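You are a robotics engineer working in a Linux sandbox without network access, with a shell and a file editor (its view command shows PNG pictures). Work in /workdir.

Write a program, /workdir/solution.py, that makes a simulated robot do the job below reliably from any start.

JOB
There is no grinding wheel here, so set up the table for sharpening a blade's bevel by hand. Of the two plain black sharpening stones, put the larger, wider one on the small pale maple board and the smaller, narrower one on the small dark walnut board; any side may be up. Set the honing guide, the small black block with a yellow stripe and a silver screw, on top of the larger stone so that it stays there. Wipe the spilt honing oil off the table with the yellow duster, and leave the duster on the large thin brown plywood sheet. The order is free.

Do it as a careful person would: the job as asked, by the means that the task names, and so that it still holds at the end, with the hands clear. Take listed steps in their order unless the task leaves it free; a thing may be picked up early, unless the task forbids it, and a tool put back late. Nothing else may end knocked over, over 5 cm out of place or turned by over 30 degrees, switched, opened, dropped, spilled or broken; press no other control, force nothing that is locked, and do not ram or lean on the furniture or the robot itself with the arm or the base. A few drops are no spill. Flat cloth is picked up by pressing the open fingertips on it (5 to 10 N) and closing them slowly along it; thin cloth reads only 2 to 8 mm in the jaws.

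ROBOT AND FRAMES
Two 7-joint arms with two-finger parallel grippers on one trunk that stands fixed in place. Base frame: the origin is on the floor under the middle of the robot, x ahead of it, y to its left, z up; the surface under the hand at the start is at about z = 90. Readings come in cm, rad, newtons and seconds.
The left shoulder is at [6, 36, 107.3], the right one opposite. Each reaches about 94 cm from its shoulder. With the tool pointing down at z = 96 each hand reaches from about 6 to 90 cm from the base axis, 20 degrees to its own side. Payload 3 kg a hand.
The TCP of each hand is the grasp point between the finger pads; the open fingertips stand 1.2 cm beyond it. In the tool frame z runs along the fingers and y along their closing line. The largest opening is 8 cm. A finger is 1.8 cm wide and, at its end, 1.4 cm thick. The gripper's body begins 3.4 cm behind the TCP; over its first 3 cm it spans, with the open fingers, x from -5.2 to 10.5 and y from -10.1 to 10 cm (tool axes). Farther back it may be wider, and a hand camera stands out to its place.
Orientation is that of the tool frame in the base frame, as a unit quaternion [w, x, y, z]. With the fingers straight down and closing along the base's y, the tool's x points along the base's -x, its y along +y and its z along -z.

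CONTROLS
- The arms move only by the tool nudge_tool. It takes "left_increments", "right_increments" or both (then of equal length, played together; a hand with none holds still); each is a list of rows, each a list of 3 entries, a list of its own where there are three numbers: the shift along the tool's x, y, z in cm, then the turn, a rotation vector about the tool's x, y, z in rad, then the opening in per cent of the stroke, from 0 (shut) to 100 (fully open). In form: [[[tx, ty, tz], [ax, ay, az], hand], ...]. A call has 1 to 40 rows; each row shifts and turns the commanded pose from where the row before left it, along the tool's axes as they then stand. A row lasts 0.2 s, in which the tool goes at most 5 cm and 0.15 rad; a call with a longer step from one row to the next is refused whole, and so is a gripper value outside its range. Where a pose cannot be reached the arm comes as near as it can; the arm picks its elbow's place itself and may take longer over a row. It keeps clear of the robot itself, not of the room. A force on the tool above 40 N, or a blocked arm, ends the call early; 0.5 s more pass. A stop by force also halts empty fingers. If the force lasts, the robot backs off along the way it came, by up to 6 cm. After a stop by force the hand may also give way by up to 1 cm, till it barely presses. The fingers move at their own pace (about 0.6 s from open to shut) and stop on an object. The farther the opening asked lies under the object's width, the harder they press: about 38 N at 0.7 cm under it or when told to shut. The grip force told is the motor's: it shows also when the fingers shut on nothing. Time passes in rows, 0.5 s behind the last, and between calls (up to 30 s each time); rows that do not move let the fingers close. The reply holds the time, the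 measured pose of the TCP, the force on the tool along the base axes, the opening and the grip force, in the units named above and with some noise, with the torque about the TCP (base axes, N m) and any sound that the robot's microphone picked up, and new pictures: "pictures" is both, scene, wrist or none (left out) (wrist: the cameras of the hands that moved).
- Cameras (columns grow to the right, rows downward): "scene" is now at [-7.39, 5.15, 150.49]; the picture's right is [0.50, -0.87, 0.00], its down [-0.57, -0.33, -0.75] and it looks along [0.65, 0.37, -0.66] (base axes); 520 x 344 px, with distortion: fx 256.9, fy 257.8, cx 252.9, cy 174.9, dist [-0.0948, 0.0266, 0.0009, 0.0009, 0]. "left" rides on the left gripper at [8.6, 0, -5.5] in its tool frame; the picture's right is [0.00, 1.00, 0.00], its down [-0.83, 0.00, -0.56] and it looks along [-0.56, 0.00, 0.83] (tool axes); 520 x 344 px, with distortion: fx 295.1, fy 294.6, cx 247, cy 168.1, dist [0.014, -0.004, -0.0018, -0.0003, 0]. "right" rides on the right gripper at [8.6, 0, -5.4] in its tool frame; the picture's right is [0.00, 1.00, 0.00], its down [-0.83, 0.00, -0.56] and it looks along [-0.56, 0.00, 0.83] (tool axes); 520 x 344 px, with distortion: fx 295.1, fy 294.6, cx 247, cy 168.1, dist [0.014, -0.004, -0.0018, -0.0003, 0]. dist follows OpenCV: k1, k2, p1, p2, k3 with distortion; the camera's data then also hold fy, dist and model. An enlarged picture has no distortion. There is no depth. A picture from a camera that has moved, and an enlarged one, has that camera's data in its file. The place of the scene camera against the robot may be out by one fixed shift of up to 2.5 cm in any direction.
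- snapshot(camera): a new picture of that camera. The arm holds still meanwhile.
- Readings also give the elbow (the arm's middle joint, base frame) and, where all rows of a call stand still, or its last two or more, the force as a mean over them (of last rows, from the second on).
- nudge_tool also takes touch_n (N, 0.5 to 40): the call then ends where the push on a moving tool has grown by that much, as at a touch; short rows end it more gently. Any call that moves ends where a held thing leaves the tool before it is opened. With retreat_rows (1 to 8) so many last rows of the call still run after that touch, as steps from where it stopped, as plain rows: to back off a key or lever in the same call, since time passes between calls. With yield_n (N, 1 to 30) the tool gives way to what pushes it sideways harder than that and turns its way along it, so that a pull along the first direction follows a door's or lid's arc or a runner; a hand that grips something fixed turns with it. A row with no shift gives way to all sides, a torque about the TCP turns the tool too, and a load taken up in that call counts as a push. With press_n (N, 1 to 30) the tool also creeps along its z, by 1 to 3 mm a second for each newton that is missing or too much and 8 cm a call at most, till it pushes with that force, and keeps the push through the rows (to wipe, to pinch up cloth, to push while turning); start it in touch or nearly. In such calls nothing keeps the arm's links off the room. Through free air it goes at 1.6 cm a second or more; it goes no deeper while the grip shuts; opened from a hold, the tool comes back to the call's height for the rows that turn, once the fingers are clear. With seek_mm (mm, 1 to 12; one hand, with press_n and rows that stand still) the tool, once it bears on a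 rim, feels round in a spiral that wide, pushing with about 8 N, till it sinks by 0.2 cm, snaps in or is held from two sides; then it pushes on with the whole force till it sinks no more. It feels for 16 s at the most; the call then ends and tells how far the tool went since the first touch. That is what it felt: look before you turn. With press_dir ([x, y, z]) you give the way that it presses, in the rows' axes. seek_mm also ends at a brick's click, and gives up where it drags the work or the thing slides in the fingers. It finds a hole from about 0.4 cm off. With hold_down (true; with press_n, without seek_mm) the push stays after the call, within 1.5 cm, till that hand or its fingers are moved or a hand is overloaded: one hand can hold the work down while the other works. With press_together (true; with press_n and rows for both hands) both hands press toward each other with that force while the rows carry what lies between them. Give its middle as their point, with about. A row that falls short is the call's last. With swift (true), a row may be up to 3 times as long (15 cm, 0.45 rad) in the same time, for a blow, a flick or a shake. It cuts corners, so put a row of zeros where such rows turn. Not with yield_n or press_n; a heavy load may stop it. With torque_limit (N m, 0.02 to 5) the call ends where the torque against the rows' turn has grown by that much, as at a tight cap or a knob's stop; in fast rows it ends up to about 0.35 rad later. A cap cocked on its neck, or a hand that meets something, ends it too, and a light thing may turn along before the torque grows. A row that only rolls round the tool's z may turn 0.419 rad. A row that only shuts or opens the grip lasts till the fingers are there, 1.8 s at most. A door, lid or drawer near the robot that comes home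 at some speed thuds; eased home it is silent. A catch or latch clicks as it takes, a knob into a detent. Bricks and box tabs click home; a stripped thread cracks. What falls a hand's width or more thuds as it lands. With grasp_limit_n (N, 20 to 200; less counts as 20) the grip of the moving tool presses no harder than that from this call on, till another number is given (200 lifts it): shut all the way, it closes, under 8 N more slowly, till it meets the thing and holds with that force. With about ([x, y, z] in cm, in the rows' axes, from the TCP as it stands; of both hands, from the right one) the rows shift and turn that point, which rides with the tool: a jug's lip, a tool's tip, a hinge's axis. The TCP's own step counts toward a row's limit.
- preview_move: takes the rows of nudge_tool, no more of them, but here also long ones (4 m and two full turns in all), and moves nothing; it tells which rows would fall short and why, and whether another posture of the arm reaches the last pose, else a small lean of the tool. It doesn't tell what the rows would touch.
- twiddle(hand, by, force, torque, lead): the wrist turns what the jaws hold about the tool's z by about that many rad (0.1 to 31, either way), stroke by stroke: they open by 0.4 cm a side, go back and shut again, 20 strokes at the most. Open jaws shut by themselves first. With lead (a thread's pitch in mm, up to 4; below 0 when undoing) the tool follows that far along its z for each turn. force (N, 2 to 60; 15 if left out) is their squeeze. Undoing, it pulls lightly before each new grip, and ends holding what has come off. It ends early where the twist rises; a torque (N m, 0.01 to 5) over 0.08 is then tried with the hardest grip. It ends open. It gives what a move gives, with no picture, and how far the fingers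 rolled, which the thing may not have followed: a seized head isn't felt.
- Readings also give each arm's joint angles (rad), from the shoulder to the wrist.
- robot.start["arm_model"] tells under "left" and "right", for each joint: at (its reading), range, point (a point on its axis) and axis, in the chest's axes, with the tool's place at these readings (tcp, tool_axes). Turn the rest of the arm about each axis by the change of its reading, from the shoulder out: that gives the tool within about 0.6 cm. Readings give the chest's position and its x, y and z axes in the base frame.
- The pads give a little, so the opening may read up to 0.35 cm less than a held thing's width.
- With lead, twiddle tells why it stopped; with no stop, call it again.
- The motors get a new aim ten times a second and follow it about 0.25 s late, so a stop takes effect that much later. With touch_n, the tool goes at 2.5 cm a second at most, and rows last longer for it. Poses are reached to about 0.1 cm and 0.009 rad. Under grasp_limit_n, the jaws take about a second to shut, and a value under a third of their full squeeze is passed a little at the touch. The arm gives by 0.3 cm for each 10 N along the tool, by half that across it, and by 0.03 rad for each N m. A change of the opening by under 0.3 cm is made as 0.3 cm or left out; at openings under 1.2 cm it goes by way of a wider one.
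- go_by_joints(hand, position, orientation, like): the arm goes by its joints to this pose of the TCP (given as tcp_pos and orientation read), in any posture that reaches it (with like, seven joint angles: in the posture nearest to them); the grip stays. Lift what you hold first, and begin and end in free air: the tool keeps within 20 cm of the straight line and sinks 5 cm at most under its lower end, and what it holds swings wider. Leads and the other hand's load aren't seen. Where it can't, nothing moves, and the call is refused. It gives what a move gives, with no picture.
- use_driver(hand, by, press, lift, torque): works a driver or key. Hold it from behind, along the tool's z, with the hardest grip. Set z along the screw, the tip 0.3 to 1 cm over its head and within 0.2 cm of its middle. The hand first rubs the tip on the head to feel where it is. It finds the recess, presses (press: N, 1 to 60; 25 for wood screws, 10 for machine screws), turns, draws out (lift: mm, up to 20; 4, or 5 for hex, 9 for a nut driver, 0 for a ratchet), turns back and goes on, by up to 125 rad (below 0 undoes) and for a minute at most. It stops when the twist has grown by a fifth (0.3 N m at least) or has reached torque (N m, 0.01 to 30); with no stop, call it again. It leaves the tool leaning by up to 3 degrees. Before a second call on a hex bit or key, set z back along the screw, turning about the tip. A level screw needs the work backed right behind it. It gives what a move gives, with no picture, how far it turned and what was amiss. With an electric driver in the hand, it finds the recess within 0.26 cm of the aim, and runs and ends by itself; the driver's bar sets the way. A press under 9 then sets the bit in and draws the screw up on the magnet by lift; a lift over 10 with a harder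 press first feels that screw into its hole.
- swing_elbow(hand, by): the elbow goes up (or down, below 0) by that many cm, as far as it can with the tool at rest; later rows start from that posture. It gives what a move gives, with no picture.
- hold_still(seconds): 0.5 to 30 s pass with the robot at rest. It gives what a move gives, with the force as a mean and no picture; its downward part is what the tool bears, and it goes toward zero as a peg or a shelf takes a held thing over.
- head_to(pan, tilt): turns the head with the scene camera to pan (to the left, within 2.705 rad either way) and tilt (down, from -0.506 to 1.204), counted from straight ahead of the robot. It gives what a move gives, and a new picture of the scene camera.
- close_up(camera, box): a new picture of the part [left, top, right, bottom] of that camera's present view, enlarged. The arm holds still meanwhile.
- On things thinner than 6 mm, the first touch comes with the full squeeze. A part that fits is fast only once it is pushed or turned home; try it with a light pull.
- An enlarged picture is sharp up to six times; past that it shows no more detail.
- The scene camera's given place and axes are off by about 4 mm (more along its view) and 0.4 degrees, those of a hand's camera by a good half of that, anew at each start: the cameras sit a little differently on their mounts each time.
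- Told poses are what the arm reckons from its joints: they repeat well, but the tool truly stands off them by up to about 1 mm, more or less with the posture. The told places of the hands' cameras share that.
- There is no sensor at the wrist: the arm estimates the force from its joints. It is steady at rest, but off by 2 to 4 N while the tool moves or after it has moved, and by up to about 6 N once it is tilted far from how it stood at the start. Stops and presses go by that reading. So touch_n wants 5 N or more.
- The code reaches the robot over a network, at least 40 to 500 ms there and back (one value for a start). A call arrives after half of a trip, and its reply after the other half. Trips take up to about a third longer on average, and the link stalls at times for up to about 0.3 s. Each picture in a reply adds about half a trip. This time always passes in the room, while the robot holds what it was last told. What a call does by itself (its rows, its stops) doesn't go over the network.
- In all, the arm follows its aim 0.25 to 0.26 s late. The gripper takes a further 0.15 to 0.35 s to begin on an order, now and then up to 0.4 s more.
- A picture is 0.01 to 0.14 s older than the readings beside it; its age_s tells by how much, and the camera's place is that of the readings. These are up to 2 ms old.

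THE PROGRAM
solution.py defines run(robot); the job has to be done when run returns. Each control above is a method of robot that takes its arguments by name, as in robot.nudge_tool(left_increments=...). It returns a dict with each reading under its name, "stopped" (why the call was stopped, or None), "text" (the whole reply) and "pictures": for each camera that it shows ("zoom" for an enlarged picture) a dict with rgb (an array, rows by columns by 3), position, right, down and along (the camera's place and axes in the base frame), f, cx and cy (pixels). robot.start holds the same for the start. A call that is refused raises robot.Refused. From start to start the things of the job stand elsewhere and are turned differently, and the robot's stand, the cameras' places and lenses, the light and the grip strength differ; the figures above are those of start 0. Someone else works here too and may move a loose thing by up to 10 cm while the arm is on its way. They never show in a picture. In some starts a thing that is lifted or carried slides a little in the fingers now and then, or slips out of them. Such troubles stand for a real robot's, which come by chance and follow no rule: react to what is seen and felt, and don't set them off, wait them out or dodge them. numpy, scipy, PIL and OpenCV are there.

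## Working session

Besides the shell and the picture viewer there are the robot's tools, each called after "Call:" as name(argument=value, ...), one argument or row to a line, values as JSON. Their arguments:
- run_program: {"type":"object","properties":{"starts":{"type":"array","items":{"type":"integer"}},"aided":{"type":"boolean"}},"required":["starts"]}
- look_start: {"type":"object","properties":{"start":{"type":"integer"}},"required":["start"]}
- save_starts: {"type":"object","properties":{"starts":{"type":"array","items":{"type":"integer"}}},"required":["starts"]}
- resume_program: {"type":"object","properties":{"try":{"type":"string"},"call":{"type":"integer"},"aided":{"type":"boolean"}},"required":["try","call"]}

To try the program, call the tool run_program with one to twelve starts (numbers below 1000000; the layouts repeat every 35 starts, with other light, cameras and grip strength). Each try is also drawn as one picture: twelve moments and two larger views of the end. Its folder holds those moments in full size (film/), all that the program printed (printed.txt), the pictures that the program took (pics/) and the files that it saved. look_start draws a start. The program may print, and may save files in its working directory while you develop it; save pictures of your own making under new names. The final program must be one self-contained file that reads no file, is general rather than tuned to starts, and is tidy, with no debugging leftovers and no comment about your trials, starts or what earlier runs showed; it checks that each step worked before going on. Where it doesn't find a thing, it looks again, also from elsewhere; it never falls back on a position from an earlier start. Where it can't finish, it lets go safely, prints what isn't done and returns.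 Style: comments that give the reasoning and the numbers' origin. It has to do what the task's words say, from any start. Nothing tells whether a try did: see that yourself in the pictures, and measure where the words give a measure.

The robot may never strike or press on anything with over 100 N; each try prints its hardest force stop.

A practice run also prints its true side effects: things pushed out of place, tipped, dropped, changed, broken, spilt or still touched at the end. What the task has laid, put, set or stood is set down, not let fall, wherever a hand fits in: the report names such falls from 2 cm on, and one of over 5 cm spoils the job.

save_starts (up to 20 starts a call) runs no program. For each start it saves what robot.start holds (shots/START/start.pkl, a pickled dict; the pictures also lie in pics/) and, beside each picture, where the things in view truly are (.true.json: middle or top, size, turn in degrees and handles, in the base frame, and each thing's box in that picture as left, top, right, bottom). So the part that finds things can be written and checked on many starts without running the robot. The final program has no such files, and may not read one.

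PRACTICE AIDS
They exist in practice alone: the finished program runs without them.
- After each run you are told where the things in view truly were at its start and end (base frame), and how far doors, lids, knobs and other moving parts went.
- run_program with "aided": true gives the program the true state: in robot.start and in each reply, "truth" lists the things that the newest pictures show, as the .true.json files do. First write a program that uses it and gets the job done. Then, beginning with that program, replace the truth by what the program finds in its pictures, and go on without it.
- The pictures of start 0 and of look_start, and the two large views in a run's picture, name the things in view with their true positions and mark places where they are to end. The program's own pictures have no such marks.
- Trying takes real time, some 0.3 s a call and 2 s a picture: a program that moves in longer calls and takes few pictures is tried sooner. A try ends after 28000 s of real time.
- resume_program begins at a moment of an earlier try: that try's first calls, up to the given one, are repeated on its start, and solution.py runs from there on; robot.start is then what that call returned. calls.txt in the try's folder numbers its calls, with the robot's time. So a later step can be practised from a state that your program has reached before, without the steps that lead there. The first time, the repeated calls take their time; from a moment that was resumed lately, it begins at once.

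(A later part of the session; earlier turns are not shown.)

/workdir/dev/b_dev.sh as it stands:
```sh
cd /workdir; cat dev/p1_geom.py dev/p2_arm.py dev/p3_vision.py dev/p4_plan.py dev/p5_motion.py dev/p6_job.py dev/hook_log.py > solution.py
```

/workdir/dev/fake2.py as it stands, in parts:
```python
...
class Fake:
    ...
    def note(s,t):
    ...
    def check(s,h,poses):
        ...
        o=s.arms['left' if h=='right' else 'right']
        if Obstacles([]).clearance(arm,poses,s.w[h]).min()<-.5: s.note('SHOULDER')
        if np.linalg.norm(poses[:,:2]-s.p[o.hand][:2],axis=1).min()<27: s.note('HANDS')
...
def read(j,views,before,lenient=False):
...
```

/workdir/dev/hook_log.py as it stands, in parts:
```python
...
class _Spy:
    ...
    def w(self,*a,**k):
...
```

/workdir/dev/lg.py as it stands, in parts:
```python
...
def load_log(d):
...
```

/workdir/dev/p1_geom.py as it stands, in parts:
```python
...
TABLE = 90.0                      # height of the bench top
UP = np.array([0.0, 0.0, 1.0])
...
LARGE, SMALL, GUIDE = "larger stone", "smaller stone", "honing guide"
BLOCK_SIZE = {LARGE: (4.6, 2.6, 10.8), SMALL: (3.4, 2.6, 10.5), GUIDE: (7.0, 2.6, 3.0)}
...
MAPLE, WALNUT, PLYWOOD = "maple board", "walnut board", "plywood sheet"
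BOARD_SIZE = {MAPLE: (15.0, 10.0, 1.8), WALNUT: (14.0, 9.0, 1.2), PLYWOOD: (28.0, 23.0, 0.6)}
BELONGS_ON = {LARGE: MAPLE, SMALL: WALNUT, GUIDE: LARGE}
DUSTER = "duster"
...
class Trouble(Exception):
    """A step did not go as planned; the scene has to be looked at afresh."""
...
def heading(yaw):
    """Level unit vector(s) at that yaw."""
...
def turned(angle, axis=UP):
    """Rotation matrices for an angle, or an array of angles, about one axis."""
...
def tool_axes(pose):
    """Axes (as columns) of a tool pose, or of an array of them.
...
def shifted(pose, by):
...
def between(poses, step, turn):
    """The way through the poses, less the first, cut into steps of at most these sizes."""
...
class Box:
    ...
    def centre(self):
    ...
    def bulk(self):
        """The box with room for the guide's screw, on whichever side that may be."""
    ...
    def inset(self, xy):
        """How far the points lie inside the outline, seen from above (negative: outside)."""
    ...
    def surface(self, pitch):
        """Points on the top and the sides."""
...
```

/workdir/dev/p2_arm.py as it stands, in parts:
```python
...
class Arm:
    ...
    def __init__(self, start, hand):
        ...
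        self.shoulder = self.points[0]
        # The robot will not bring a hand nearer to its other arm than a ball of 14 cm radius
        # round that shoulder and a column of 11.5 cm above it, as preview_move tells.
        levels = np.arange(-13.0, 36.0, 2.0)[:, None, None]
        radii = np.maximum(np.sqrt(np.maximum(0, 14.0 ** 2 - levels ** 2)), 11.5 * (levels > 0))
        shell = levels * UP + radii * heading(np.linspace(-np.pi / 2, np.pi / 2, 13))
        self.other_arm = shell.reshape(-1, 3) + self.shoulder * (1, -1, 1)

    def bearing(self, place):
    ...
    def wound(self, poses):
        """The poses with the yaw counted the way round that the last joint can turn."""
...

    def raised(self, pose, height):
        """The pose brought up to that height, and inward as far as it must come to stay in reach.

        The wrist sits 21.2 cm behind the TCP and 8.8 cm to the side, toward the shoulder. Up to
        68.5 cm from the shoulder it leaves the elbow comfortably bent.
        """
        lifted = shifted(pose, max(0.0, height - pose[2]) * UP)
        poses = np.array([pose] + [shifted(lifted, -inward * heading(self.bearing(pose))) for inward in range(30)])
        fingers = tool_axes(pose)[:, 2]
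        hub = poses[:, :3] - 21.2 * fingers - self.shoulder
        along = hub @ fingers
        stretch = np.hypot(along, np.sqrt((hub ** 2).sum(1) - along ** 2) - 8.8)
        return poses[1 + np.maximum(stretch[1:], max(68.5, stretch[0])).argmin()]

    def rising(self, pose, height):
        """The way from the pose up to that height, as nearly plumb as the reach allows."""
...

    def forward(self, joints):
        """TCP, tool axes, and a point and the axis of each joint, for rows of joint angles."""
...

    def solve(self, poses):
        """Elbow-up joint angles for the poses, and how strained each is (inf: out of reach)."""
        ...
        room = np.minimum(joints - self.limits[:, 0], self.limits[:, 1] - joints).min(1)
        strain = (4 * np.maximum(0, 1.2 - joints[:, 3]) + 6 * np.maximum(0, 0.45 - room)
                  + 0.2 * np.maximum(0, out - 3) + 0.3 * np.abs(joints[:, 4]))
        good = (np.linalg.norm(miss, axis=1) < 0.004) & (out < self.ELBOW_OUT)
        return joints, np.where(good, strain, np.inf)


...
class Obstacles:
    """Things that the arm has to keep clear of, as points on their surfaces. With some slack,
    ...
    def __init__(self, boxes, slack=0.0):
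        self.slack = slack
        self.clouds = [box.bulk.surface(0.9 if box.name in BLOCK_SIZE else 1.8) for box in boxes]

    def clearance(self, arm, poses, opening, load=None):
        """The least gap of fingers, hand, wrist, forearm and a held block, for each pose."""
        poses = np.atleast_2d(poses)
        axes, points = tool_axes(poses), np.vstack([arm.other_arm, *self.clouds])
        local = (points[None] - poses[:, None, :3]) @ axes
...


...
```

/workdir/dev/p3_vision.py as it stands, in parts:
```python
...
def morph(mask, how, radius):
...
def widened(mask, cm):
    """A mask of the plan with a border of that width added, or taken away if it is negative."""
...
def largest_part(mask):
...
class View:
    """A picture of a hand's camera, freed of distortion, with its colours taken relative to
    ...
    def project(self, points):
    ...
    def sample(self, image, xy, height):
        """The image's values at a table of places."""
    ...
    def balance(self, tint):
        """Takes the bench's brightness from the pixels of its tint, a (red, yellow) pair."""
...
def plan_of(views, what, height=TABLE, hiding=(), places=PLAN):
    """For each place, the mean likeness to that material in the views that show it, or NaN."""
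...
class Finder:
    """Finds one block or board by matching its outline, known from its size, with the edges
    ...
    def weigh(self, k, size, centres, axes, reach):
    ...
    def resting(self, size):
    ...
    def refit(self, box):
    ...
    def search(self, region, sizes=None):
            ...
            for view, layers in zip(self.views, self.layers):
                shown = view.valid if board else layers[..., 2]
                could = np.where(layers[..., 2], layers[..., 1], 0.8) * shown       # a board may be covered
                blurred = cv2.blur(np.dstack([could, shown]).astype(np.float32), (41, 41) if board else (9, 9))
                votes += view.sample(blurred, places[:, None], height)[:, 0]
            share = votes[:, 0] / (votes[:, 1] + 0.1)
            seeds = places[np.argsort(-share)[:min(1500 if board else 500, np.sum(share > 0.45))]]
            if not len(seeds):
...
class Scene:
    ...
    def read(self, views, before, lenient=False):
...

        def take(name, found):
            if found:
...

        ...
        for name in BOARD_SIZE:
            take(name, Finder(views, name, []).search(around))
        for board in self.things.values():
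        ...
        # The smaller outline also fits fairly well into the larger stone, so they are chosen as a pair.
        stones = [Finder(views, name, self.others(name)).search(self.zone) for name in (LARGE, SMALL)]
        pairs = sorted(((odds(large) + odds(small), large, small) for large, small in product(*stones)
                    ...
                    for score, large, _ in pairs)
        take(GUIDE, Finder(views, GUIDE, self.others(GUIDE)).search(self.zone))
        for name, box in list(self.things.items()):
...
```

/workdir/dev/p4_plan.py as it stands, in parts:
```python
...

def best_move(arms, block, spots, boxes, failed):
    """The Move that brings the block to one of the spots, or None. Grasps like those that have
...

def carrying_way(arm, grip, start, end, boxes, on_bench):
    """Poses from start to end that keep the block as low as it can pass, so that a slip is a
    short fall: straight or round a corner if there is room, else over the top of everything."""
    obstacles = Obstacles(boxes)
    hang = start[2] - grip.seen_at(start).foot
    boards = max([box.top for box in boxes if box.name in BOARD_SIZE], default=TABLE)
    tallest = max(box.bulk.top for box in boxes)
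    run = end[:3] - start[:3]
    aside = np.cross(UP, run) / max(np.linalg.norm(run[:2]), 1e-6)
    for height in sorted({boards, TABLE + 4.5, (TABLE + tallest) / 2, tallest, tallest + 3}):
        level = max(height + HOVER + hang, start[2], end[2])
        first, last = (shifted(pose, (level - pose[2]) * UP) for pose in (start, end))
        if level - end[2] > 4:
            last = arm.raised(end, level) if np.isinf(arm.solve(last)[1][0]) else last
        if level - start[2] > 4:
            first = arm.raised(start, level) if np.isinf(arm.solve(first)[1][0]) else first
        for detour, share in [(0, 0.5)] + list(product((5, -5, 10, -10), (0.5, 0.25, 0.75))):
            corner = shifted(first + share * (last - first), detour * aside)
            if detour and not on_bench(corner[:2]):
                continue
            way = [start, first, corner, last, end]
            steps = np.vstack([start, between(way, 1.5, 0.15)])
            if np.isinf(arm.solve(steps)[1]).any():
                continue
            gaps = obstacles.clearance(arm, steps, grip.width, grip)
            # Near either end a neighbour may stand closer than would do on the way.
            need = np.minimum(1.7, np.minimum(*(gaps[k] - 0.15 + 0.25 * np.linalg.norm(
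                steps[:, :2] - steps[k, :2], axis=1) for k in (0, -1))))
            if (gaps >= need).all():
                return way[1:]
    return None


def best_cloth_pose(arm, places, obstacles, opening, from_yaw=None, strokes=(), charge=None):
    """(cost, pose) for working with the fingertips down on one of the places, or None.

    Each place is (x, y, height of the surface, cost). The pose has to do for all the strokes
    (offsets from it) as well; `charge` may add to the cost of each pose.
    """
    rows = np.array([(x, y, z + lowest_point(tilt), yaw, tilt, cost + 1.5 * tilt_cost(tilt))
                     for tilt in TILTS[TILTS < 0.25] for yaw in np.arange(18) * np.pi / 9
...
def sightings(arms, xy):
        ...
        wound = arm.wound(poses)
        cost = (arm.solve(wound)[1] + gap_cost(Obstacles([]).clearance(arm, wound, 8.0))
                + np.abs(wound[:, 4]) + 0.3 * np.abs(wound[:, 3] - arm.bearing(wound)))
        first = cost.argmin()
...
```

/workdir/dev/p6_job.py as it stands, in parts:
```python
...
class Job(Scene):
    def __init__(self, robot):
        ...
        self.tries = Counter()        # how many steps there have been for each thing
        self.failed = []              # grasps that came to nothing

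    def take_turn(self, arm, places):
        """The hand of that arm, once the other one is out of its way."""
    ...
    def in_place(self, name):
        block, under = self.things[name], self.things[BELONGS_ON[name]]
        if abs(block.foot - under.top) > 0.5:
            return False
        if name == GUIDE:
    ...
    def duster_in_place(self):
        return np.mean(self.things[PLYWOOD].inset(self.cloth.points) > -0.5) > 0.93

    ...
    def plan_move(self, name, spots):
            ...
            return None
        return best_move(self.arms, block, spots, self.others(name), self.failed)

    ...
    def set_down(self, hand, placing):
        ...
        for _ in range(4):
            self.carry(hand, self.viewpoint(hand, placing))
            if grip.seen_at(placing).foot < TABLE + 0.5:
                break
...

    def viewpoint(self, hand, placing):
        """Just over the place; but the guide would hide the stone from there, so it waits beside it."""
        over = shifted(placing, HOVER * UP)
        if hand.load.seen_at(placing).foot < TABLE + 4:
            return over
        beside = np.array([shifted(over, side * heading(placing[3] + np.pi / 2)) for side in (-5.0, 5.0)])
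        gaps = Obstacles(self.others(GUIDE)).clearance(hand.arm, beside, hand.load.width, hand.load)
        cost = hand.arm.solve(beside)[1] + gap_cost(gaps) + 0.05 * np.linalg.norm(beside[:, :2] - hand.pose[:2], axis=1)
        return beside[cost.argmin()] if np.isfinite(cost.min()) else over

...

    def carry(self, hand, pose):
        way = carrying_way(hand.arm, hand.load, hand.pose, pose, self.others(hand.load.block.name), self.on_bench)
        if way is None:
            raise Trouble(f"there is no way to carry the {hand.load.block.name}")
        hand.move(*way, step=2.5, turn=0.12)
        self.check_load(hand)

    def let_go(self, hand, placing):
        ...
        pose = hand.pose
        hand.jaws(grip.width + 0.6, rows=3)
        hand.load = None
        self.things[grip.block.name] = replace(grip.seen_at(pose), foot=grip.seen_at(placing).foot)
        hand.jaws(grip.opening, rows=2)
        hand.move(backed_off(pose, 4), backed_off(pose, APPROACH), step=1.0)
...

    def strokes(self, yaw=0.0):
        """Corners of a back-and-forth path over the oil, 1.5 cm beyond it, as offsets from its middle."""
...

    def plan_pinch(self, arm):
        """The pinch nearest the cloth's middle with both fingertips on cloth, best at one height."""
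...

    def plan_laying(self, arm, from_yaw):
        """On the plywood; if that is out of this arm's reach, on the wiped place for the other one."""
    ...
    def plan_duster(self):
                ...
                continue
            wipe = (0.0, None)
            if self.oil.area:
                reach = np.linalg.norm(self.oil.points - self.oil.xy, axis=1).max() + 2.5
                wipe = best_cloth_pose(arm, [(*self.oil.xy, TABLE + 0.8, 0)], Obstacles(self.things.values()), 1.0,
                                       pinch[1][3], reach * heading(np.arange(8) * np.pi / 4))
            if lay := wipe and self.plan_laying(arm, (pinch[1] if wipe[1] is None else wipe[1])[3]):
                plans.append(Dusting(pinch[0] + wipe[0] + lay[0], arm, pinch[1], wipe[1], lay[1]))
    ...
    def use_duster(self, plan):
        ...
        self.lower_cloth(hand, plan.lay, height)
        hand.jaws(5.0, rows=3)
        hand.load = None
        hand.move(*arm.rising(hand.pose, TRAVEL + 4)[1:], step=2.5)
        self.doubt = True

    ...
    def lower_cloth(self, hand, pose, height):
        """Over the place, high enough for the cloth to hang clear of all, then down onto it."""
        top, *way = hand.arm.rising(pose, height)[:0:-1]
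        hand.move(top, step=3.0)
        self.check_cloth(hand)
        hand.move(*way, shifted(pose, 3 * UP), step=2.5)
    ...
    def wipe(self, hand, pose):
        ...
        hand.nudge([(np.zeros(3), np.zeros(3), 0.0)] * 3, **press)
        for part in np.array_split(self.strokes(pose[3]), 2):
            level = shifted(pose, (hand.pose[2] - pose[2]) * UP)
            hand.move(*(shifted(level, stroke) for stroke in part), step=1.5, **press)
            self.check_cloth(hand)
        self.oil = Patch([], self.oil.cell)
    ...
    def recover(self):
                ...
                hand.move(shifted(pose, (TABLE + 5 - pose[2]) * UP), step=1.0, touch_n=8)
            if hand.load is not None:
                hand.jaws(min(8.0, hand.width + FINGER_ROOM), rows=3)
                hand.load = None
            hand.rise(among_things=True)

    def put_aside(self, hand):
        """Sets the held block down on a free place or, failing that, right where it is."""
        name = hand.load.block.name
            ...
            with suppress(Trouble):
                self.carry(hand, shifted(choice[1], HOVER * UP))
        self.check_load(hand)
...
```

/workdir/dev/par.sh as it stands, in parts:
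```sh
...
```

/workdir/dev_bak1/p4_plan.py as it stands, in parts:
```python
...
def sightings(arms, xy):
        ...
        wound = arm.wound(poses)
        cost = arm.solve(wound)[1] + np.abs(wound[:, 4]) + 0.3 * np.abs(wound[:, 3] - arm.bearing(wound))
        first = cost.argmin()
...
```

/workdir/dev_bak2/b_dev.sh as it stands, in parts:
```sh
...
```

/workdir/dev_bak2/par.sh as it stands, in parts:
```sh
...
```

```bash
cd /workdir/dev && cat > /tmp/ed1.py <<'EOF'
def sub(path, old, new):
    s=open(path).read(); assert s.count(old)==1,(path,s.count(old),old[:60]); open(path,'w').write(s.replace(old,new))
P2,P4,P5,P6='p2_arm.py','p4_plan.py','p5_motion.py','p6_job.py'
sub(P2,'''        # The robot will not bring a hand nearer to its other arm than a ball of 14 cm radius
        # round that shoulder and a column of 11.5 cm above it, as preview_move tells.
        levels = np.arange(-13.0, 36.0, 2.0)[:, None, None]
        radii = np.maximum(np.sqrt(np.maximum(0, 14.0 ** 2 - levels ** 2)), 11.5 * (levels > 0))
        shell = levels * UP + radii * heading(np.linspace(-np.pi / 2, np.pi / 2, 13))
        self.other_arm = shell.reshape(-1, 3) + self.shoulder * (1, -1, 1)
''','')
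sub(P2,'''    def raised(self, pose, height):
        """The pose brought up to that height, and inward as far as it must come to stay in reach.

        The wrist sits 21.2 cm behind the TCP and 8.8 cm to the side, toward the shoulder. Up to
        68.5 cm from the shoulder it leaves the elbow comfortably bent.
        """
        lifted = shifted(pose, max(0.0, height - pose[2]) * UP)
        poses = np.array([pose] + [shifted(lifted, -inward * heading(self.bearing(pose))) for inward in range(30)])
        fingers = tool_axes(pose)[:, 2]
        hub = poses[:, :3] - 21.2 * fingers - self.shoulder
        along = hub @ fingers
        stretch = np.hypot(along, np.sqrt((hub ** 2).sum(1) - along ** 2) - 8.8)
        return poses[1 + np.maximum(stretch[1:], max(68.5, stretch[0])).argmin()]
''','''    def stretch(self, poses):
        """From shoulder to wrist, which sits 21.2 cm behind the TCP and 8.8 cm to the side."""
        fingers = tool_axes(poses)[..., 2]
        hub = poses[..., :3] - 21.2 * fingers - self.shoulder
        along = (hub * fingers).sum(-1)
        return np.hypot(along, np.sqrt((hub ** 2).sum(-1) - along ** 2) - 8.8)

    def drawn_in(self, pose, allowed):
        """The pose brought inward till the arm is stretched no more than allowed, or than the
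        68.5 cm at which the elbow is still comfortably bent."""
        poses = np.array([shifted(pose, -inward * heading(self.bearing(pose))) for inward in range(30)])
        return poses[np.maximum(self.stretch(poses), max(68.5, allowed)).argmin()]

    def raised(self, pose, height):
        """The pose brought up to that height, and inward as far as it must come to stay in reach."""
        return self.drawn_in(shifted(pose, max(0.0, height - pose[2]) * UP), self.stretch(pose))
''')
sub(P2,'''    def forward(self, joints):''','''    def leeway(self, poses):
        """How much nearer the hand may come to the other arm. As preview_move tells, the robot keeps
        the gripper's body 19 cm from that shoulder and the wrist 21 cm from the upper arm over it."""
        marks = np.array([(6, 0, -4.5), (0, 7, -4.5), (0, -7, -4.5), (0, 0, -10), (0, 0, -20)])
        apart = poses[:, None, :3] + marks @ tool_axes(poses).transpose(0, 2, 1) - self.shoulder * (1, -1, 1)
        return np.minimum(np.linalg.norm(apart[:, :3], axis=2).min(1) - 19.0,
                          np.linalg.norm(apart[:, 3:, :2], axis=2).min(1) - 21.0)

    def forward(self, joints):''')
sub(P2,'''        strain = (4 * np.maximum(0, 1.2 - joints[:, 3]) + 6 * np.maximum(0, 0.45 - room)
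                  + 0.2 * np.maximum(0, out - 3) + 0.3 * np.abs(joints[:, 4]))
        good = (np.linalg.norm(miss, axis=1) < 0.004) & (out < self.ELBOW_OUT)''','''        leeway = self.leeway(poses)
        strain = (4 * np.maximum(0, 1.2 - joints[:, 3]) + 6 * np.maximum(0, 0.45 - room) + 0.3 * np.abs(joints[:, 4])
                  + 0.2 * np.maximum(0, out - 3) + 0.7 * np.maximum(0, 3 - leeway))
        good = (np.linalg.norm(miss, axis=1) < 0.004) & (out < self.ELBOW_OUT) & (leeway > 0)''')
sub(P2,'''        self.clouds = [box.bulk.surface(0.9 if box.name in BLOCK_SIZE else 1.8) for box in boxes]''',
'''        self.points = np.vstack([box.bulk.surface(0.9 if box.name in BLOCK_SIZE else 1.8) for box in boxes])''')
sub(P2,'''        axes, points = tool_axes(poses), np.vstack([arm.other_arm, *self.clouds])''','''        axes, points = tool_axes(poses), self.points''')
sub(P4,'''        cost = (arm.solve(wound)[1] + gap_cost(Obstacles([]).clearance(arm, wound, 8.0))
                + np.abs(wound[:, 4]) + 0.3 * np.abs(wound[:, 3] - arm.bearing(wound)))''',
'''        cost = arm.solve(wound)[1] + np.abs(wound[:, 4]) + 0.3 * np.abs(wound[:, 3] - arm.bearing(wound))''')

# carrying
s=open(P4).read()
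a=s.index('def best_move('); b=s.index('def best_cloth_pose(')
s=s[:a]+'''def carrying_way(arm, grip, start, end, boxes, on_bench):
    """Poses from start to end that keep the block as low as it can pass, so that a slip is a
    short fall: straight or round a corner if there is room, else over the top of everything.
    Where the ends differ in height, the change is made at the corner, best near the higher end."""
    obstacles = Obstacles(boxes)
    hang = start[2] - grip.seen_at(start).foot
    boards = max(box.top for box in boxes if box.name in BOARD_SIZE)
    tallest = max(box.bulk.top for box in boxes)
    run = end - start
    aside = np.cross(UP, run[:3]) / max(np.linalg.norm(run[:2]), 1e-6)
    shares = (0.5,) if abs(run[2]) < 4 else (0.75, 0.5, 0.25, 0.0) if run[2] > 0 else (0.25, 0.5, 0.75, 1.0)
    corners = [(0, share) for share in shares] + list(product((5, -5, 10, -10), (0.5, 0.25, 0.75)))

    def lifted(pose, level):
        plumb = shifted(pose, max(0.0, level - pose[2]) * UP)
        return plumb if np.isfinite(arm.solve(plumb)[1][0]) else arm.raised(pose, level)

    for height in sorted({boards, TABLE + 4.5, (TABLE + tallest) / 2, tallest, tallest + 3}):
        first, last = (lifted(pose, height + HOVER + hang) for pose in (start, end))
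        for detour, share in corners:
            corner = shifted(first + share * (last - first), detour * aside)
            if detour and not on_bench(corner[:2]):
                continue
            way = [start, first, *(shifted(corner, (pose[2] - corner[2]) * UP) for pose in (first, last)), last, end]
            steps = np.vstack([start, between(way, 1.5, 0.15)])
            if np.isinf(arm.solve(steps)[1]).any():
                continue
            gaps = obstacles.clearance(arm, steps, grip.width, grip)
            # Near either end a neighbour may stand closer than would do on the way.
            need = np.minimum(1.7, np.minimum(*(gaps[k] - 0.15 + 0.25 * np.linalg.norm(
                steps[:, :2] - steps[k, :2], axis=1) for k in (0, -1))))
            if (gaps >= need).all():
                return way[1:]
    return None


def best_move(arms, block, spots, others, on_bench, failed):
    """The Move that brings the block to one of the spots, or None. Grasps like those that have
    failed are charged more."""
    obstacles = Obstacles(others)
    options = [(cost + 2.5 * sum(np.all(np.abs(pose - other) < (2, 2, 2, 0.3, 0.3)) for other in failed), pose, grip, arm)
               for arm in arms if spots for cost, pose, grip in grasps(arm, block, obstacles)]
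    best = None
    for cost, pose, grip, arm in sorted(options, key=lambda option: option[0]):
        if best and cost >= best.cost:
            break
        placing = best_placing(arm, grip, spots, obstacles, pose[3])
        if placing and (not best or cost + placing[0] < best.cost) \\
                and carrying_way(arm, grip, *shifted([pose, placing[1]], HOVER * UP), others, on_bench):
            best = Move(cost + placing[0], arm, pose, grip, placing[1])
    return best


'''+s[b:]
open(P4,'w').write(s)
sub(P6,'best_move(self.arms, block, spots, self.others(name), self.failed)','best_move(self.arms, block, spots, self.others(name), self.on_bench, self.failed)')
sub(P6,'''            self.carry(hand, self.viewpoint(hand, placing))
''','''            self.carry(hand, self.viewpoints(hand, placing))
''')
sub(P6,'''    def viewpoint(self, hand, placing):
        """Just over the place; but the guide would hide the stone from there, so it waits beside it."""
        over = shifted(placing, HOVER * UP)
        if hand.load.seen_at(placing).foot < TABLE + 4:
            return over
''','''    def viewpoints(self, hand, placing):
        """Just over the place; but the guide would hide the stone from there, so it rather waits beside it."""
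        over = shifted(placing, HOVER * UP)
        if hand.load.seen_at(placing).foot < TABLE + 4:
            return [over]
''')
sub(P6,'''        return beside[cost.argmin()] if np.isfinite(cost.min()) else over''','''        return [beside[i] for i in np.argsort(cost) if np.isfinite(cost[i])] + [over]''')
sub(P6,'''    def carry(self, hand, pose):
        way = carrying_way(hand.arm, hand.load, hand.pose, pose, self.others(hand.load.block.name), self.on_bench)
        if way is None:
            raise Trouble(f"there is no way to carry the {hand.load.block.name}")
        hand.move(*way, step=2.5, turn=0.12)
        self.check_load(hand)
''','''    def carry(self, hand, poses):
        """Takes the held block to the first of the poses to which there is a way."""
        name = hand.load.block.name
        for pose in poses:
            if way := carrying_way(hand.arm, hand.load, hand.pose, pose, self.others(name), self.on_bench):
                hand.move(*way, step=2.5, turn=0.12)
                self.check_load(hand)
                return
        raise Trouble(f"there is no way to carry the {name}")
''')
sub(P6,'self.carry(hand, shifted(choice[1], HOVER * UP))','self.carry(hand, [shifted(choice[1], HOVER * UP)])')

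# wiping
s=open(P6).read()
a=s.index('    def strokes(self'); b=s.index('    def plan_pinch(')
s=s[:a]+'''    def strokes(self):
        """Corners of a back-and-forth path over the oil and 1.5 cm beyond it. The lanes, a finger's
        width apart, run along the nearest thing and come to it last, so that the cloth trails behind
        the fingers instead of being shoved against it."""
        nearest, yaws = min(self.things.values(), key=self.oil.distance), np.arange(72) * np.pi / 36
        axes = turned(yaws[nearest.inset(self.oil.xy + heading(yaws)[:, :2]).argmax()])[:2, :2]
        across, along = ((self.oil.points - self.oil.xy) @ axes).T
        low, high, corners = across.min() - 1.5, across.max() + 0.5, []
        for i, lane in enumerate(np.linspace(low, high, int(np.ceil((high - low) / 1.8)) + 1)):
            apart = np.abs(across - lane)
            beside = along[apart < apart.min() + 1.5]
            corners += [(lane, end) for end in (beside.min() - 1.5, beside.max() + 1.5)[::1 - 2 * (i % 2)]]
        # Corners are drawn toward the oil's middle as far as keeps the fingers 2 cm from everything.
        tries = self.oil.xy + np.linspace(1, 0, 21)[:, None, None] * (np.array(corners) @ axes.T)
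        gaps = -np.max([box.inset(tries) for box in self.things.values()], axis=0)
        return tries[np.minimum(gaps, 2.0).argmax(0), np.arange(len(corners))]

'''+s[b:]
open(P6,'w').write(s)
sub(P6,'''            wipe = (0.0, None)
            if self.oil.area:
                reach = np.linalg.norm(self.oil.points - self.oil.xy, axis=1).max() + 2.5
                wipe = best_cloth_pose(arm, [(*self.oil.xy, TABLE + 0.8, 0)], Obstacles(self.things.values()), 1.0,
                                       pinch[1][3], reach * heading(np.arange(8) * np.pi / 4))
            if lay''','''            wipe = self.plan_wiping(arm, pinch[1][3]) if self.oil.area else (0.0, None)
            if lay''')
sub(P6,'''    def plan_laying(self''','''    def plan_wiping(self, arm, from_yaw):
        """The pose at the beginning of the strokes."""
        corners = self.strokes()
        return best_cloth_pose(arm, [(*corners[0], TABLE + 0.8, 0)], Obstacles(self.things.values()), 1.0, from_yaw,
                               np.pad(corners - corners[0], ((0, 0), (0, 1))))

    def plan_laying(self''')
sub(P6,'''        for part in np.array_split(self.strokes(pose[3]), 2):
            level = shifted(pose, (hand.pose[2] - pose[2]) * UP)
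            hand.move(*(shifted(level, stroke) for stroke in part), step=1.5, **press)
''','''        for corners in np.array_split(self.strokes()[1:], 2):
            hand.move(*([*xy, hand.pose[2], *pose[3:]] for xy in corners), step=1.5, **press)
''')
sub(P6,'''        top, *way = hand.arm.rising(pose, height)[:0:-1]
        hand.move(top, step=3.0)
''','''        arm = hand.arm
        top, *way = arm.rising(pose, height)[:0:-1]
        allowed = arm.stretch(np.array([hand.pose, top])).max()
        hand.move(*(arm.drawn_in(step, allowed) for step in between([hand.pose, top], 8.0, 0.4)), step=3.0)
''')

# fallen
sub(P6,'''        self.failed = []              # grasps that came to nothing
''','''        self.failed = []              # grasps that came to nothing
        self.fallen = set()           # things that were dropped and have not been set down since
''')
sub(P6,'''        if abs(block.foot - under.top) > 0.5:
''','''        if abs(block.foot - under.top) > 0.5 or name in self.fallen:
''')
sub(P6,'''        return np.mean(self.things[PLYWOOD].inset(self.cloth.points) > -0.5) > 0.93''',
'''        return DUSTER not in self.fallen and np.mean(self.things[PLYWOOD].inset(self.cloth.points) > -0.5) > 0.93''')
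sub(P6,'''        hand.jaws(grip.width + 0.6, rows=3)
        hand.load = None
''','''        hand.jaws(grip.width + 0.6, rows=3)
        hand.load = None
        self.fallen.discard(grip.block.name)
''')
sub(P6,'''        hand.jaws(5.0, rows=3)
        hand.load = None
''','''        hand.jaws(5.0, rows=3)
        hand.load = None
        self.fallen.discard(DUSTER)
''')
sub(P6,'''            if hand.load is not None:
                hand.jaws(min''','''            if hand.load is not None:
                # What has dropped onto its place from well above it is not yet set down there.
                if grip == DUSTER:
                    self.fallen.add(DUSTER)
                elif hand.held.foot > self.things[BELONGS_ON[grip.block.name]].top + HOVER + 1:
                    self.fallen.add(grip.block.name)
                hand.jaws(min''')
sub('fake2.py',"if Obstacles([]).clearance(arm,poses,s.w[h]).min()<-.5: s.note('SHOULDER')","if arm.leeway(poses).min()<-.7: s.note('SHOULDER')")
EOF
python3 /tmp/ed1.py && sh par.sh fake2.py "range(20)" | cut -c1-330
```

```text
0 ok t=201 cpu=19 l la home t-22 [65. 33.] | l sm home t-0 [63. 48.] | du l off 0.0 wipe lay0 t0 | l ho home t-0 [63. 33.]
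2 ok t=207 cpu=36 du l off 0.0 wipe lay0 t0 | l sm home t-22 [81.  9.] | l la home t-12 [72. -4.] | r ho home t-0 [72. -4.]
4 ok t=236 cpu=29 l la home t-31 [50. 43.] | du l off 0.0 wipe lay0 t0 | l sm home t-22 [50. 62.] | r ho park t-12 [36. 36.] | l ho home t-12 [49. 44.]
6 ok t=236 cpu=42 l sm park t-12 [57.  2.] | du l off 2.0 wipe lay0 t0 | l sm home t-31 [87.  9.] | l la home t-12 [72. -4.] | r ho home t-0 [72. -4.]
8 ok t=201 cpu=11 du l off 0.0 wipe lay0 t0 | l sm home t-31 [61. 50.] | l la home t-0 [57. 32.] | l ho home t-0 [57. 33.]
10 ok t=203 cpu=34 l sm home t22 [84.  8.] | du l off 0.0 wipe lay0 t0 | r la home t-12 [72. -3.] | r ho home t-12 [72. -3.]
12 ok t=200 cpu=32 l sm home t-12 [54. 53.] | du l off 0.0 wipe lay0 t0 | l la home t-22 [38. 45.] | l ho home t-22 [37. 45.]
14 ok t=231 cpu=50 l sm park t-0 [66.  9.] | du l off 4.0 wipe lay0 t0 | l sm home t-31 [88. 10.] | l la home t-22 [77.  0.] | l ho home t22 [77.  0.]
16 ok t=202 cpu=37 r la home t-0 [ 72. -25.] | du l off 6.0 wipe lay1 t-39 | r sm home t-22 [82. -6.] | r ho home t-0 [ 72. -25.]
18 ok t=203 cpu=12 du l off 0.0 wipe lay0 t0 | l sm home t-39 [49. 60.] | l la home t-31 [59. 38.] | l ho home t-31 [58. 38.]
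1 ok t=200 cpu=97 l la home t-12 [72. -4.] | l sm home t-31 [86.  8.] | du l off 0.0 wipe lay0 t0 | r ho home t-0 [72. -4.]
3 ok t=205 cpu=18 du l off 6.0 wipe lay0 t0 | l sm home t31 [85. 10.] | r la home t-0 [69.  1.] | l ho home t-0 [69.  0.]
5 ok t=201 cpu=22 l la home t-0 [64.  3.] | du l off 0.0 wipe lay0 t0 | l sm home t-39 [88.  8.] | l ho home t-0 [64.  2.]
7 ok t=200 cpu=11 du l off 0.0 wipe lay0 t0 | l sm home t-22 [62. 46.] | l la home t-12 [65. 31.] | l ho home t-0 [64. 31.]
9 ok t=206 cpu=36 du l off 0.0 wipe lay0 t0 | l sm home t-22 [83.  6.] | r la home t-0 [72. -4.] | r ho home t-0 [73. -4.]
11 ok t=202 cpu=34 l sm home t-31 [85.  8.] | du l off 0.0 wipe lay0 t0 | l la home t-0 [66. -1.] | l ho home t-0 [66. -1.]
13 ok t=203 cpu=42 r la home t-0 [ 70. -24.] | du l off 6.0 wipe lay3 t-39 | r sm home t-22 [ 79. -11.] | r ho home t-0 [ 70. -24.]
15 ok t=202 cpu=36 du l off 0.0 wipe lay0 t0 | l sm home t-22 [84.  9.] | r la home t-0 [72. -4.] | r ho home t-0 [72. -4.]
17 ok t=201 cpu=26 du l off 0.0 wipe lay0 t0 | l sm home t-12 [78. 10.] | r la home t-0 [71. -8.] | r ho home t-0 [71. -8.]
19 ok t=252 cpu=26 du l off 6.0 wipe lay53 t0 | du r off 0.0  lay0 t0 | r sm home t-31 [83. -6.] | r la home t-31 [ 72. -26.] | r ho home t-0 [ 72. -25.]
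```

```bash
cd /workdir && sh dev/b_dev.sh && python3 -c "import ast;ast.parse(open('solution.py').read())" && cat dev/t_v6.py && cd dev && sh par.sh t_v6.py '007_*,010_*' | cut -c1-220 | tail -70
```

```text
"""all surveys of all runs, no prior: margin between the true place and the best rival"""
from vt import *
exec(build('p1_geom','p2_arm','p3_vision'))
sets=sorted(os.path.basename(d) for pat in sys.argv[1].split(',') for d in glob.glob('/workdir/runs/'+pat) if os.path.exists(d+'/log.pkl'))[int(sys.argv[-2])::int(sys.argv[-1])]
_rf=Finder.refit; M={}; _se=Finder.search; C={}
def rf(s,b):
    f=_rf(s,b); M[b.name]=f; return f
def se(s,*a):
    r=_se(s,*a); C[s.name]=r; return r
Finder.refit=rf; Finder.search=se
for d in sets:
    L=load_log(d); V0,T=balanced(L[1:9],globals()); S=Scene(); B=tboxes(L[0]['truth'],globals()); grp=[]; seen=set(); outs=[]
    for i,e in enumerate(L):
        B.update(tboxes(e['truth'],globals()))
        if 'look_around' not in e['tag'] and i>2 and not d.startswith(('005','006')): continue
        if i<3: continue
        grp.append(e)
        if len(grp)<6: continue
        key=tuple(np.round(np.concatenate([b.xy for b in B.values()])/2)); g,grp=grp,[]
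        if key in seen: continue
        seen.add(key)
        if i<9: g=g+L[1:3]
        V=[View(e['pic'],mkhand(e)).balance(T[e['cam']]) for e in g]
        un=S.read(V,{}); out=''
        for n in B:
            g=S.things.get(n); er=np.linalg.norm(g.centre-B[n].centre) if g else 99
            ok=[f.rank for f in C[n] if np.linalg.norm(f.box.centre-B[n].centre)<1.5]
            riv=[f for f in C[n] if np.linalg.norm(f.box.xy-B[n].xy)>3 and not(n in(LARGE,SMALL) and np.linalg.norm(f.box.xy-B[LARGE if n==SMALL else SMALL].xy)<3)]
            m=max(ok,default=0)-(riv[0].rank if riv else 0)
            if er>.9 or n in un or m<.15: out+=' |%s '%n[:2]+('%.2f/%.0f e%.1f m%.2f'%(M[n].merit,M[n].found,er,m)+(' r%s'%riv[0].box.xy.round().astype(int) if riv and m<.15 else '')+' UN'*(n in un) if g else 'MISS')
        outs.append(f'#{i}'+out if out else '.')
    print(d[:3],d[9:],*outs,flush=True)
007 11 . . .
007 16 . . .
007 19 #8 |la 0.54/64 e0.3 m0.27 UN
007 3 . #37 |ho 0.59/23 e0.4 m0.29 UN
007 5 . . #37 |la 0.90/55 e0.3 m0.10 r[92  6]
007 7 . .
010 1 . . . .
010 11 . . .
010 13 . . . .
010 15 . #37 |ho 0.69/23 e0.2 m0.15 UN
010 19 #8 |la 0.54/63 e0.3 m0.31 UN #27 |la 0.51/64 e0.4 m0.20 UN #47 |la 0.52/66 e0.4 m0.06 r[89 -6] UN .
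010 6 . . .
007 12 . .
007 17 . . .
007 2 . #46 |ho 0.67/16 e0.3 m0.14 r[ 34 -16] UN
007 4 . .
007 54 #8 |la 0.52/63 e0.2 m0.32 UN . . #115 |la 0.90/66 e0.1 m0.10 r[82 -8] UN |sm 0.90/52 e0.2 m0.32 UN
007 8 . .
010 10 . . #37 |ho 0.56/20 e0.2 m0.22 UN
010 12 . . #37 |la 0.81/44 e2.3 m-0.22 r[37 51] |ma 0.40/77 e27.7 m-0.38 r[30 18] UN |ho 0.41/17 e1.9 m-0.27 r[40  2] UN
010 14 . . #41 |la 0.83/32 e16.4 m0.34 UN |sm 0.92/73 e15.6 m0.27 UN
010 16 . .
010 4 . . . . .
010 9 . .
```

```bash
cd /workdir/dev && cat vt.py lg.py | head -80; cat > t_v8.py <<'EOF'
from vt import *
exec(build('p1_geom','p2_arm','p3_vision'))
L=load_log('010_start12'); V0,T=balanced(L[1:9],globals()); B=tboxes(L[0]['truth'],globals())
for e in L[:38]: B.update(tboxes(e['truth'],globals()))
g=L[32:38]; V=[View(e['pic'],mkhand(e)).balance(T[e['cam']]) for e in g]
print([ (e['cam'],e['tag']) for e in g]); print({n:(b.xy.round(1),round(np.degrees(b.yaw))) for n,b in B.items()})
F=Finder(V,MAPLE,[]); f=F.refit(B[MAPLE]); print('true',f.box.xy,f.found,f.wrong,f.seen,f.rank)
for k in range(6): print(k,F.weigh(k,B[MAPLE].size,f.box.centre[None],f.box.axes[None],.5).round(1))
ims=[]
for e,v in zip(g,V):
    p=e['pic']; im=cv2.undistort(np.ascontiguousarray(p['rgb']),v.lens,np.array(p['dist']))
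    c=v.project(B[MAPLE].corners()[1::2][[0,1,3,2]]).astype(np.int32); [cv2.circle(im,tuple(map(int,q)),3,(255,0,0),1) for q in c]; ims.append(im)
cv2.imwrite('/tmp/m12.png',np.vstack([np.hstack(ims[:3]),np.hstack(ims[3:])])[...,::-1])
EOF
python3 t_v8.py
```

```text
"""helpers for vision development"""
import sys,glob,os,time,json,pickle
sys.path.insert(0,'/workdir/dev')
from lg import *
def build(*parts):
    src=''.join(open(f'/workdir/dev/{p}.py').read() for p in parts)
    return src
NAMES={'honing guide':'honing guide','figured maple sample':'maple board','walnut cover plate':'walnut board','thin plywood offcut':'plywood sheet'}
def tboxes(truth,G):
    out={}
    for t in truth or []:
        n=t['name']; name=NAMES.get(n)
        if n=='sharpening stone': name=G['LARGE'] if max(t['size'])>10.65 else G['SMALL']
        if not name: continue
        if name in G['BOARD_SIZE']: out[name]=G['Box'](name,G['BOARD_SIZE'][name],np.array(t['centre'][:2]),np.radians(t['yaw']+90),t['foot_top_z'][0])
        else: out[name]=G['Box'](name,G['BLOCK_SIZE'][name],np.array(t['centre'][:2]),np.radians(t['yaw']),t['foot_top_z'][0])
    return out
def survey_sets():
    return sorted([os.path.basename(d) for d in glob.glob('/workdir/runs/00[56]_*')],key=lambda s:int(s.split('start')[1]))
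def oil_of(truth):
    d=[t for t in truth if 'duster' in t['name']][0]; cc=np.array(d['centre'][:2]); a=0 if cc[1]>50 else -np.pi/4
    R=np.array([[np.cos(a),-np.sin(a)],[np.sin(a),np.cos(a)]]); return cc+R@[-15.4,-18.5]
from types import SimpleNamespace as NS
from scipy.spatial.transform import Rotation as _R
def mkhand(e):
    r=e['reading']; c=e['cam']; q=r[c+'_orientation']
    return NS(width=r[c+'_gripper_width'],pose=np.array(r[c+'_tcp_pos']),axes=_R.from_quat([*q[1:],q[0]]).as_matrix(),name=c)
def crop(e,v,boxes,S=4,half=130,cols=((0,255,0),(255,0,0),(0,128,255)),G=None):
    im=cv2.undistort(e['pic']['rgb'],v.lens,np.array(e['pic']['dist'])); c=v.project(boxes[0].centre)
    im=im.copy(); im[~v.valid]//=2
    M=np.array([[S,0,half-S*c[0]],[0,S,half-S*c[1]]]); im=cv2.warpAffine(im,M,(2*half,2*half),flags=cv2.INTER_CUBIC)
    im=(255*(im/255.)**.7).astype(np.uint8)
    for b,col in zip(boxes,cols):
        uv=np.clip((v.project(b.corners())-c)*S+half,-5000,5000)
        cv2.polylines(im,[cv2.convexHull(uv.astype(np.int32))],True,col,1)
    return im
def balanced(E,G):
    V=[G['View'](e['pic'],mkhand(e)) for e in E]; T={}
    for c in ('left','right'):
        vs=[v for v,e in zip(V,E) if e['cam']==c]
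        if vs: T[c]=G['bench_tint'](vs)
        for v in vs: v.balance(T[c])
    return V,T
import pickle,cv2,numpy as np
def load_log(d):
    L=pickle.load(open(f'/workdir/runs/{d}/log.pkl','rb'))
    for e in L:
        e['pic']['rgb']=np.ascontiguousarray(cv2.imdecode(e['pic']['rgb'],1)[...,::-1])
    return L
def sheet(ims,out,cols=4,sc=1.0,labels=None):
    o=[]
    for k,im in enumerate(ims):
        if im.ndim==2: im=np.dstack([im]*3)
        im=np.ascontiguousarray(np.clip(im,0,255).astype(np.uint8)[...,::-1])
        if sc!=1: im=cv2.resize(im,None,fx=sc,fy=sc,interpolation=cv2.INTER_AREA if sc<1 else cv2.INTER_CUBIC)
        if labels: cv2.putText(im,str(labels[k]),(3,12),0,0.4,(0,255,255),1)
        o.append(im)
    h=max(i.shape[0] for i in o); w=max(i.shape[1] for i in o)
    rows=(len(o)+cols-1)//cols
    M=np.zeros((rows*h,cols*w,3),np.uint8)
    for k,i in enumerate(o): M[k//cols*h:k//cols*h+i.shape[0],k%cols*w:k%cols*w+i.shape[1]]=i
    cv2.imwrite('/workdir/view/'+out,M)
[('left', 'look_around<survey'), ('left', 'look_around<survey'), ('left', 'look_around<survey'), ('right', 'look_around<survey'), ('right', 'look_around<survey'), ('right', 'look_around<survey')]
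{'larger stone': (array([36.5, 45.1]), 12), 'maple board': (array([36.5, 45.3]), 268), 'smaller stone': (array([52.8, 53. ]), 82), 'walnut board': (array([53.3, 53.1]), 83), 'honing guide': (array([36.5, 44.9]), 9), 'plywood sheet': (array([47., 18.]), 90)}
true [36.4025 45.1635] 148.83804918469184 15.824903631748214 164.66295240444376 0.7281889611552547
0 [[0. 0. 0.]]
1 [[25.2  0.  25.2]]
2 [[43.5  6.4 50.6]]
3 [[31.4  0.  31.4]]
4 [[27.4  7.4 34.9]]
5 [[17.9  3.4 21.2]]
```

View /tmp/m12.png

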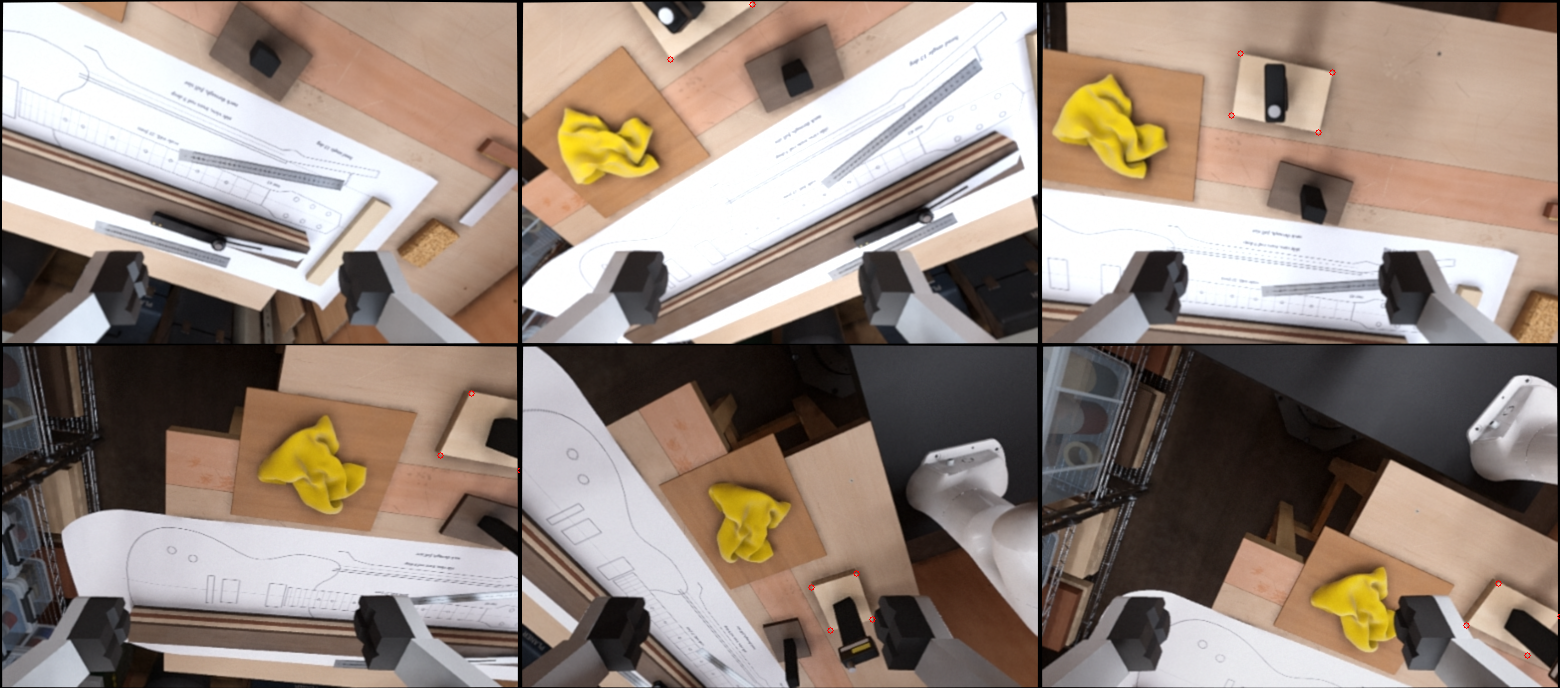

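```bash
cd /workdir/dev && cat > /tmp/ed2.py <<'EOF'
exec(open('/tmp/ed1.py').read().split("P2,P4")[0])
P3='p3_vision.py'
sub(P3,"seeds = places[np.argsort(-share)[:min(1500 if board else 500, np.sum(share > 0.45))]]","seeds = places[np.argsort(-share)[:min(len(share) if board else 500, np.sum(share > 0.45))]]")
sub(P3,'''        def take(name, found):''','''        def candidates(name, others, region):
            finder = Finder(views, name, others)
            return finder.search(region) + ([finder.refit(before[name])] if name in before else [])

        def take(name, found):''')
sub(P3,'take(name, Finder(views, name, []).search(around))','take(name, candidates(name, [], around))')
sub(P3,'[Finder(views, name, self.others(name)).search(self.zone) for name in (LARGE, SMALL)]','[candidates(name, self.others(name), self.zone) for name in (LARGE, SMALL)]')
sub(P3,'take(GUIDE, Finder(views, GUIDE, self.others(GUIDE)).search(self.zone))','take(GUIDE, candidates(GUIDE, self.others(GUIDE), self.zone))')
EOF
python3 /tmp/ed2.py && time sh par.sh t_v6.py '010_start12,010_start14,010_start19,007_start2' | cut -c1-220; cd .. && sh dev/b_dev.sh
```

```text
007 2 . #46 |ho 0.67/16 e0.3 m0.14 r[ 34 -16] UN
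010 14 . . #41 |la 0.83/32 e16.4 m0.34 UN |sm 0.92/73 e15.6 m0.27 UN
010 12 . . #37 |la 0.81/44 e2.3 m-0.22 r[37 51] |ma 0.40/77 e27.7 m-0.38 r[30 18] UN |ho 0.41/17 e1.9 m-0.27 r[40  2] UN
010 19 #8 |la 0.54/63 e0.3 m0.31 UN #27 |la 0.51/64 e0.4 m0.20 UN #47 |la 0.52/66 e0.4 m0.06 r[89 -6] UN .
real	0m47.049s
user	1m17.090s
sys	0m2.096s
```

```bash
cd /workdir/dev && cat > t_v9.py <<'EOF'
from vt import *
exec(build('p1_geom','p2_arm','p3_vision'))
L=load_log('010_start12'); V0,T=balanced(L[1:9],globals()); B=tboxes(L[0]['truth'],globals())
for e in L[:38]: B.update(tboxes(e['truth'],globals()))
g=L[32:38]; V=[View(e['pic'],mkhand(e)).balance(T[e['cam']]) for e in g]
cloth = largest_part(morph(plan_of(V, DUSTER, TABLE + 1) > 0.5, cv2.MORPH_OPEN, 2))
solid = morph((plan_of(V, "bench") > 0.5) | widened(cloth, 1.5), cv2.MORPH_OPEN, 2)
around = widened(largest_part(solid), 10)
i=tuple(((B[MAPLE].xy-PLAN[0,0])/CELL).round().astype(int)); print('around',around[i])
im=np.dstack([solid*120+largest_part(solid)*120,around*80,cloth*255]).astype(np.uint8); cv2.circle(im,(i[1],i[0]),4,(255,255,255),1); cv2.imwrite('/tmp/z.png',cv2.resize(im,None,fx=1.5,fy=1.5))
F=Finder(V,MAPLE,[]); size=B[MAPLE].size; place=F.resting(size)
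for f in F.search(around)[:4]: print(f.box.xy.round(),round(f.rank,2))
places=B[MAPLE].xy[None]; votes=0
for view,layers in zip(V,F.layers):
    could=np.where(layers[...,2],layers[...,1],.8)*view.valid
    votes=votes+view.sample(cv2.blur(np.dstack([could,view.valid]).astype(np.float32),(41,41)),places[:,None],np.array([[90.9]]))[:,0]
print(votes)
EOF
python3 t_v9.py
```

```text
around True
[30. 18.] 0.38
[30. 18.] 0.38
[30. 18.] 0.36
[30. 20.] 0.35
[[1.7208496 4.484602 ]]
```

```bash
cd /workdir/dev && cat > /tmp/ed3.py <<'EOF'
exec(open('/tmp/ed1.py').read().split("P2,P4")[0])
P3='p3_vision.py'
sub(P3,'''                shown = view.valid if board else layers[..., 2]
                could = np.where(layers[..., 2], layers[..., 1], 0.8) * shown       # a board may be covered
''','''                could, shown = layers[..., 1], layers[..., 2]
                if board:                             # it may lie under the duster or under a block
                    could, shown = np.where((shown > 0) & (view.light > -0.9), could, 0.8), view.valid
''')
sub(P3,"np.dstack([could, shown]).astype(np.float32), (41, 41)","np.dstack([could * shown, shown]).astype(np.float32), (41, 41)")
EOF
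python3 /tmp/ed3.py && time sh par.sh t_v6.py '007_*,010_*,005_*,006_*' | cut -c1-220 | grep -v '^[0-9]* [0-9]* [. ]*$'; cd .. && sh dev/b_dev.sh
```

```text
006 39 #8 |ho 0.61/34 e0.2 m0.10 r[40  3]
007 19 #8 |la 0.54/64 e0.3 m0.27 UN
007 3 . #37 |ho 0.59/23 e0.4 m0.29 UN
007 5 . . #37 |la 0.90/55 e0.3 m0.10 r[92  6]
010 15 . #37 |ho 0.69/23 e0.2 m0.15 UN
010 19 #8 |la 0.54/63 e0.3 m0.31 UN #27 |la 0.51/64 e0.4 m0.20 UN #47 |la 0.52/66 e0.4 m0.06 r[89 -6] UN .
006 54 #8 |la 0.52/63 e0.3 m0.33 UN
007 2 . #46 |ho 0.67/16 e0.3 m0.14 r[ 34 -16] UN
007 54 #8 |la 0.52/63 e0.2 m0.32 UN . . #115 |la 0.90/66 e0.1 m0.10 r[82 -8] UN |sm 0.90/52 e0.2 m0.32 UN
010 10 . . #37 |ho 0.56/20 e0.2 m0.22 UN
010 12 . . #37 |ho 0.75/23 e0.2 m0.24 UN
010 14 . . #41 |la 0.83/32 e16.4 m0.34 UN |sm 0.92/73 e15.6 m0.27 UN
real	6m13.140s
user	11m35.238s
sys	0m20.185s
```

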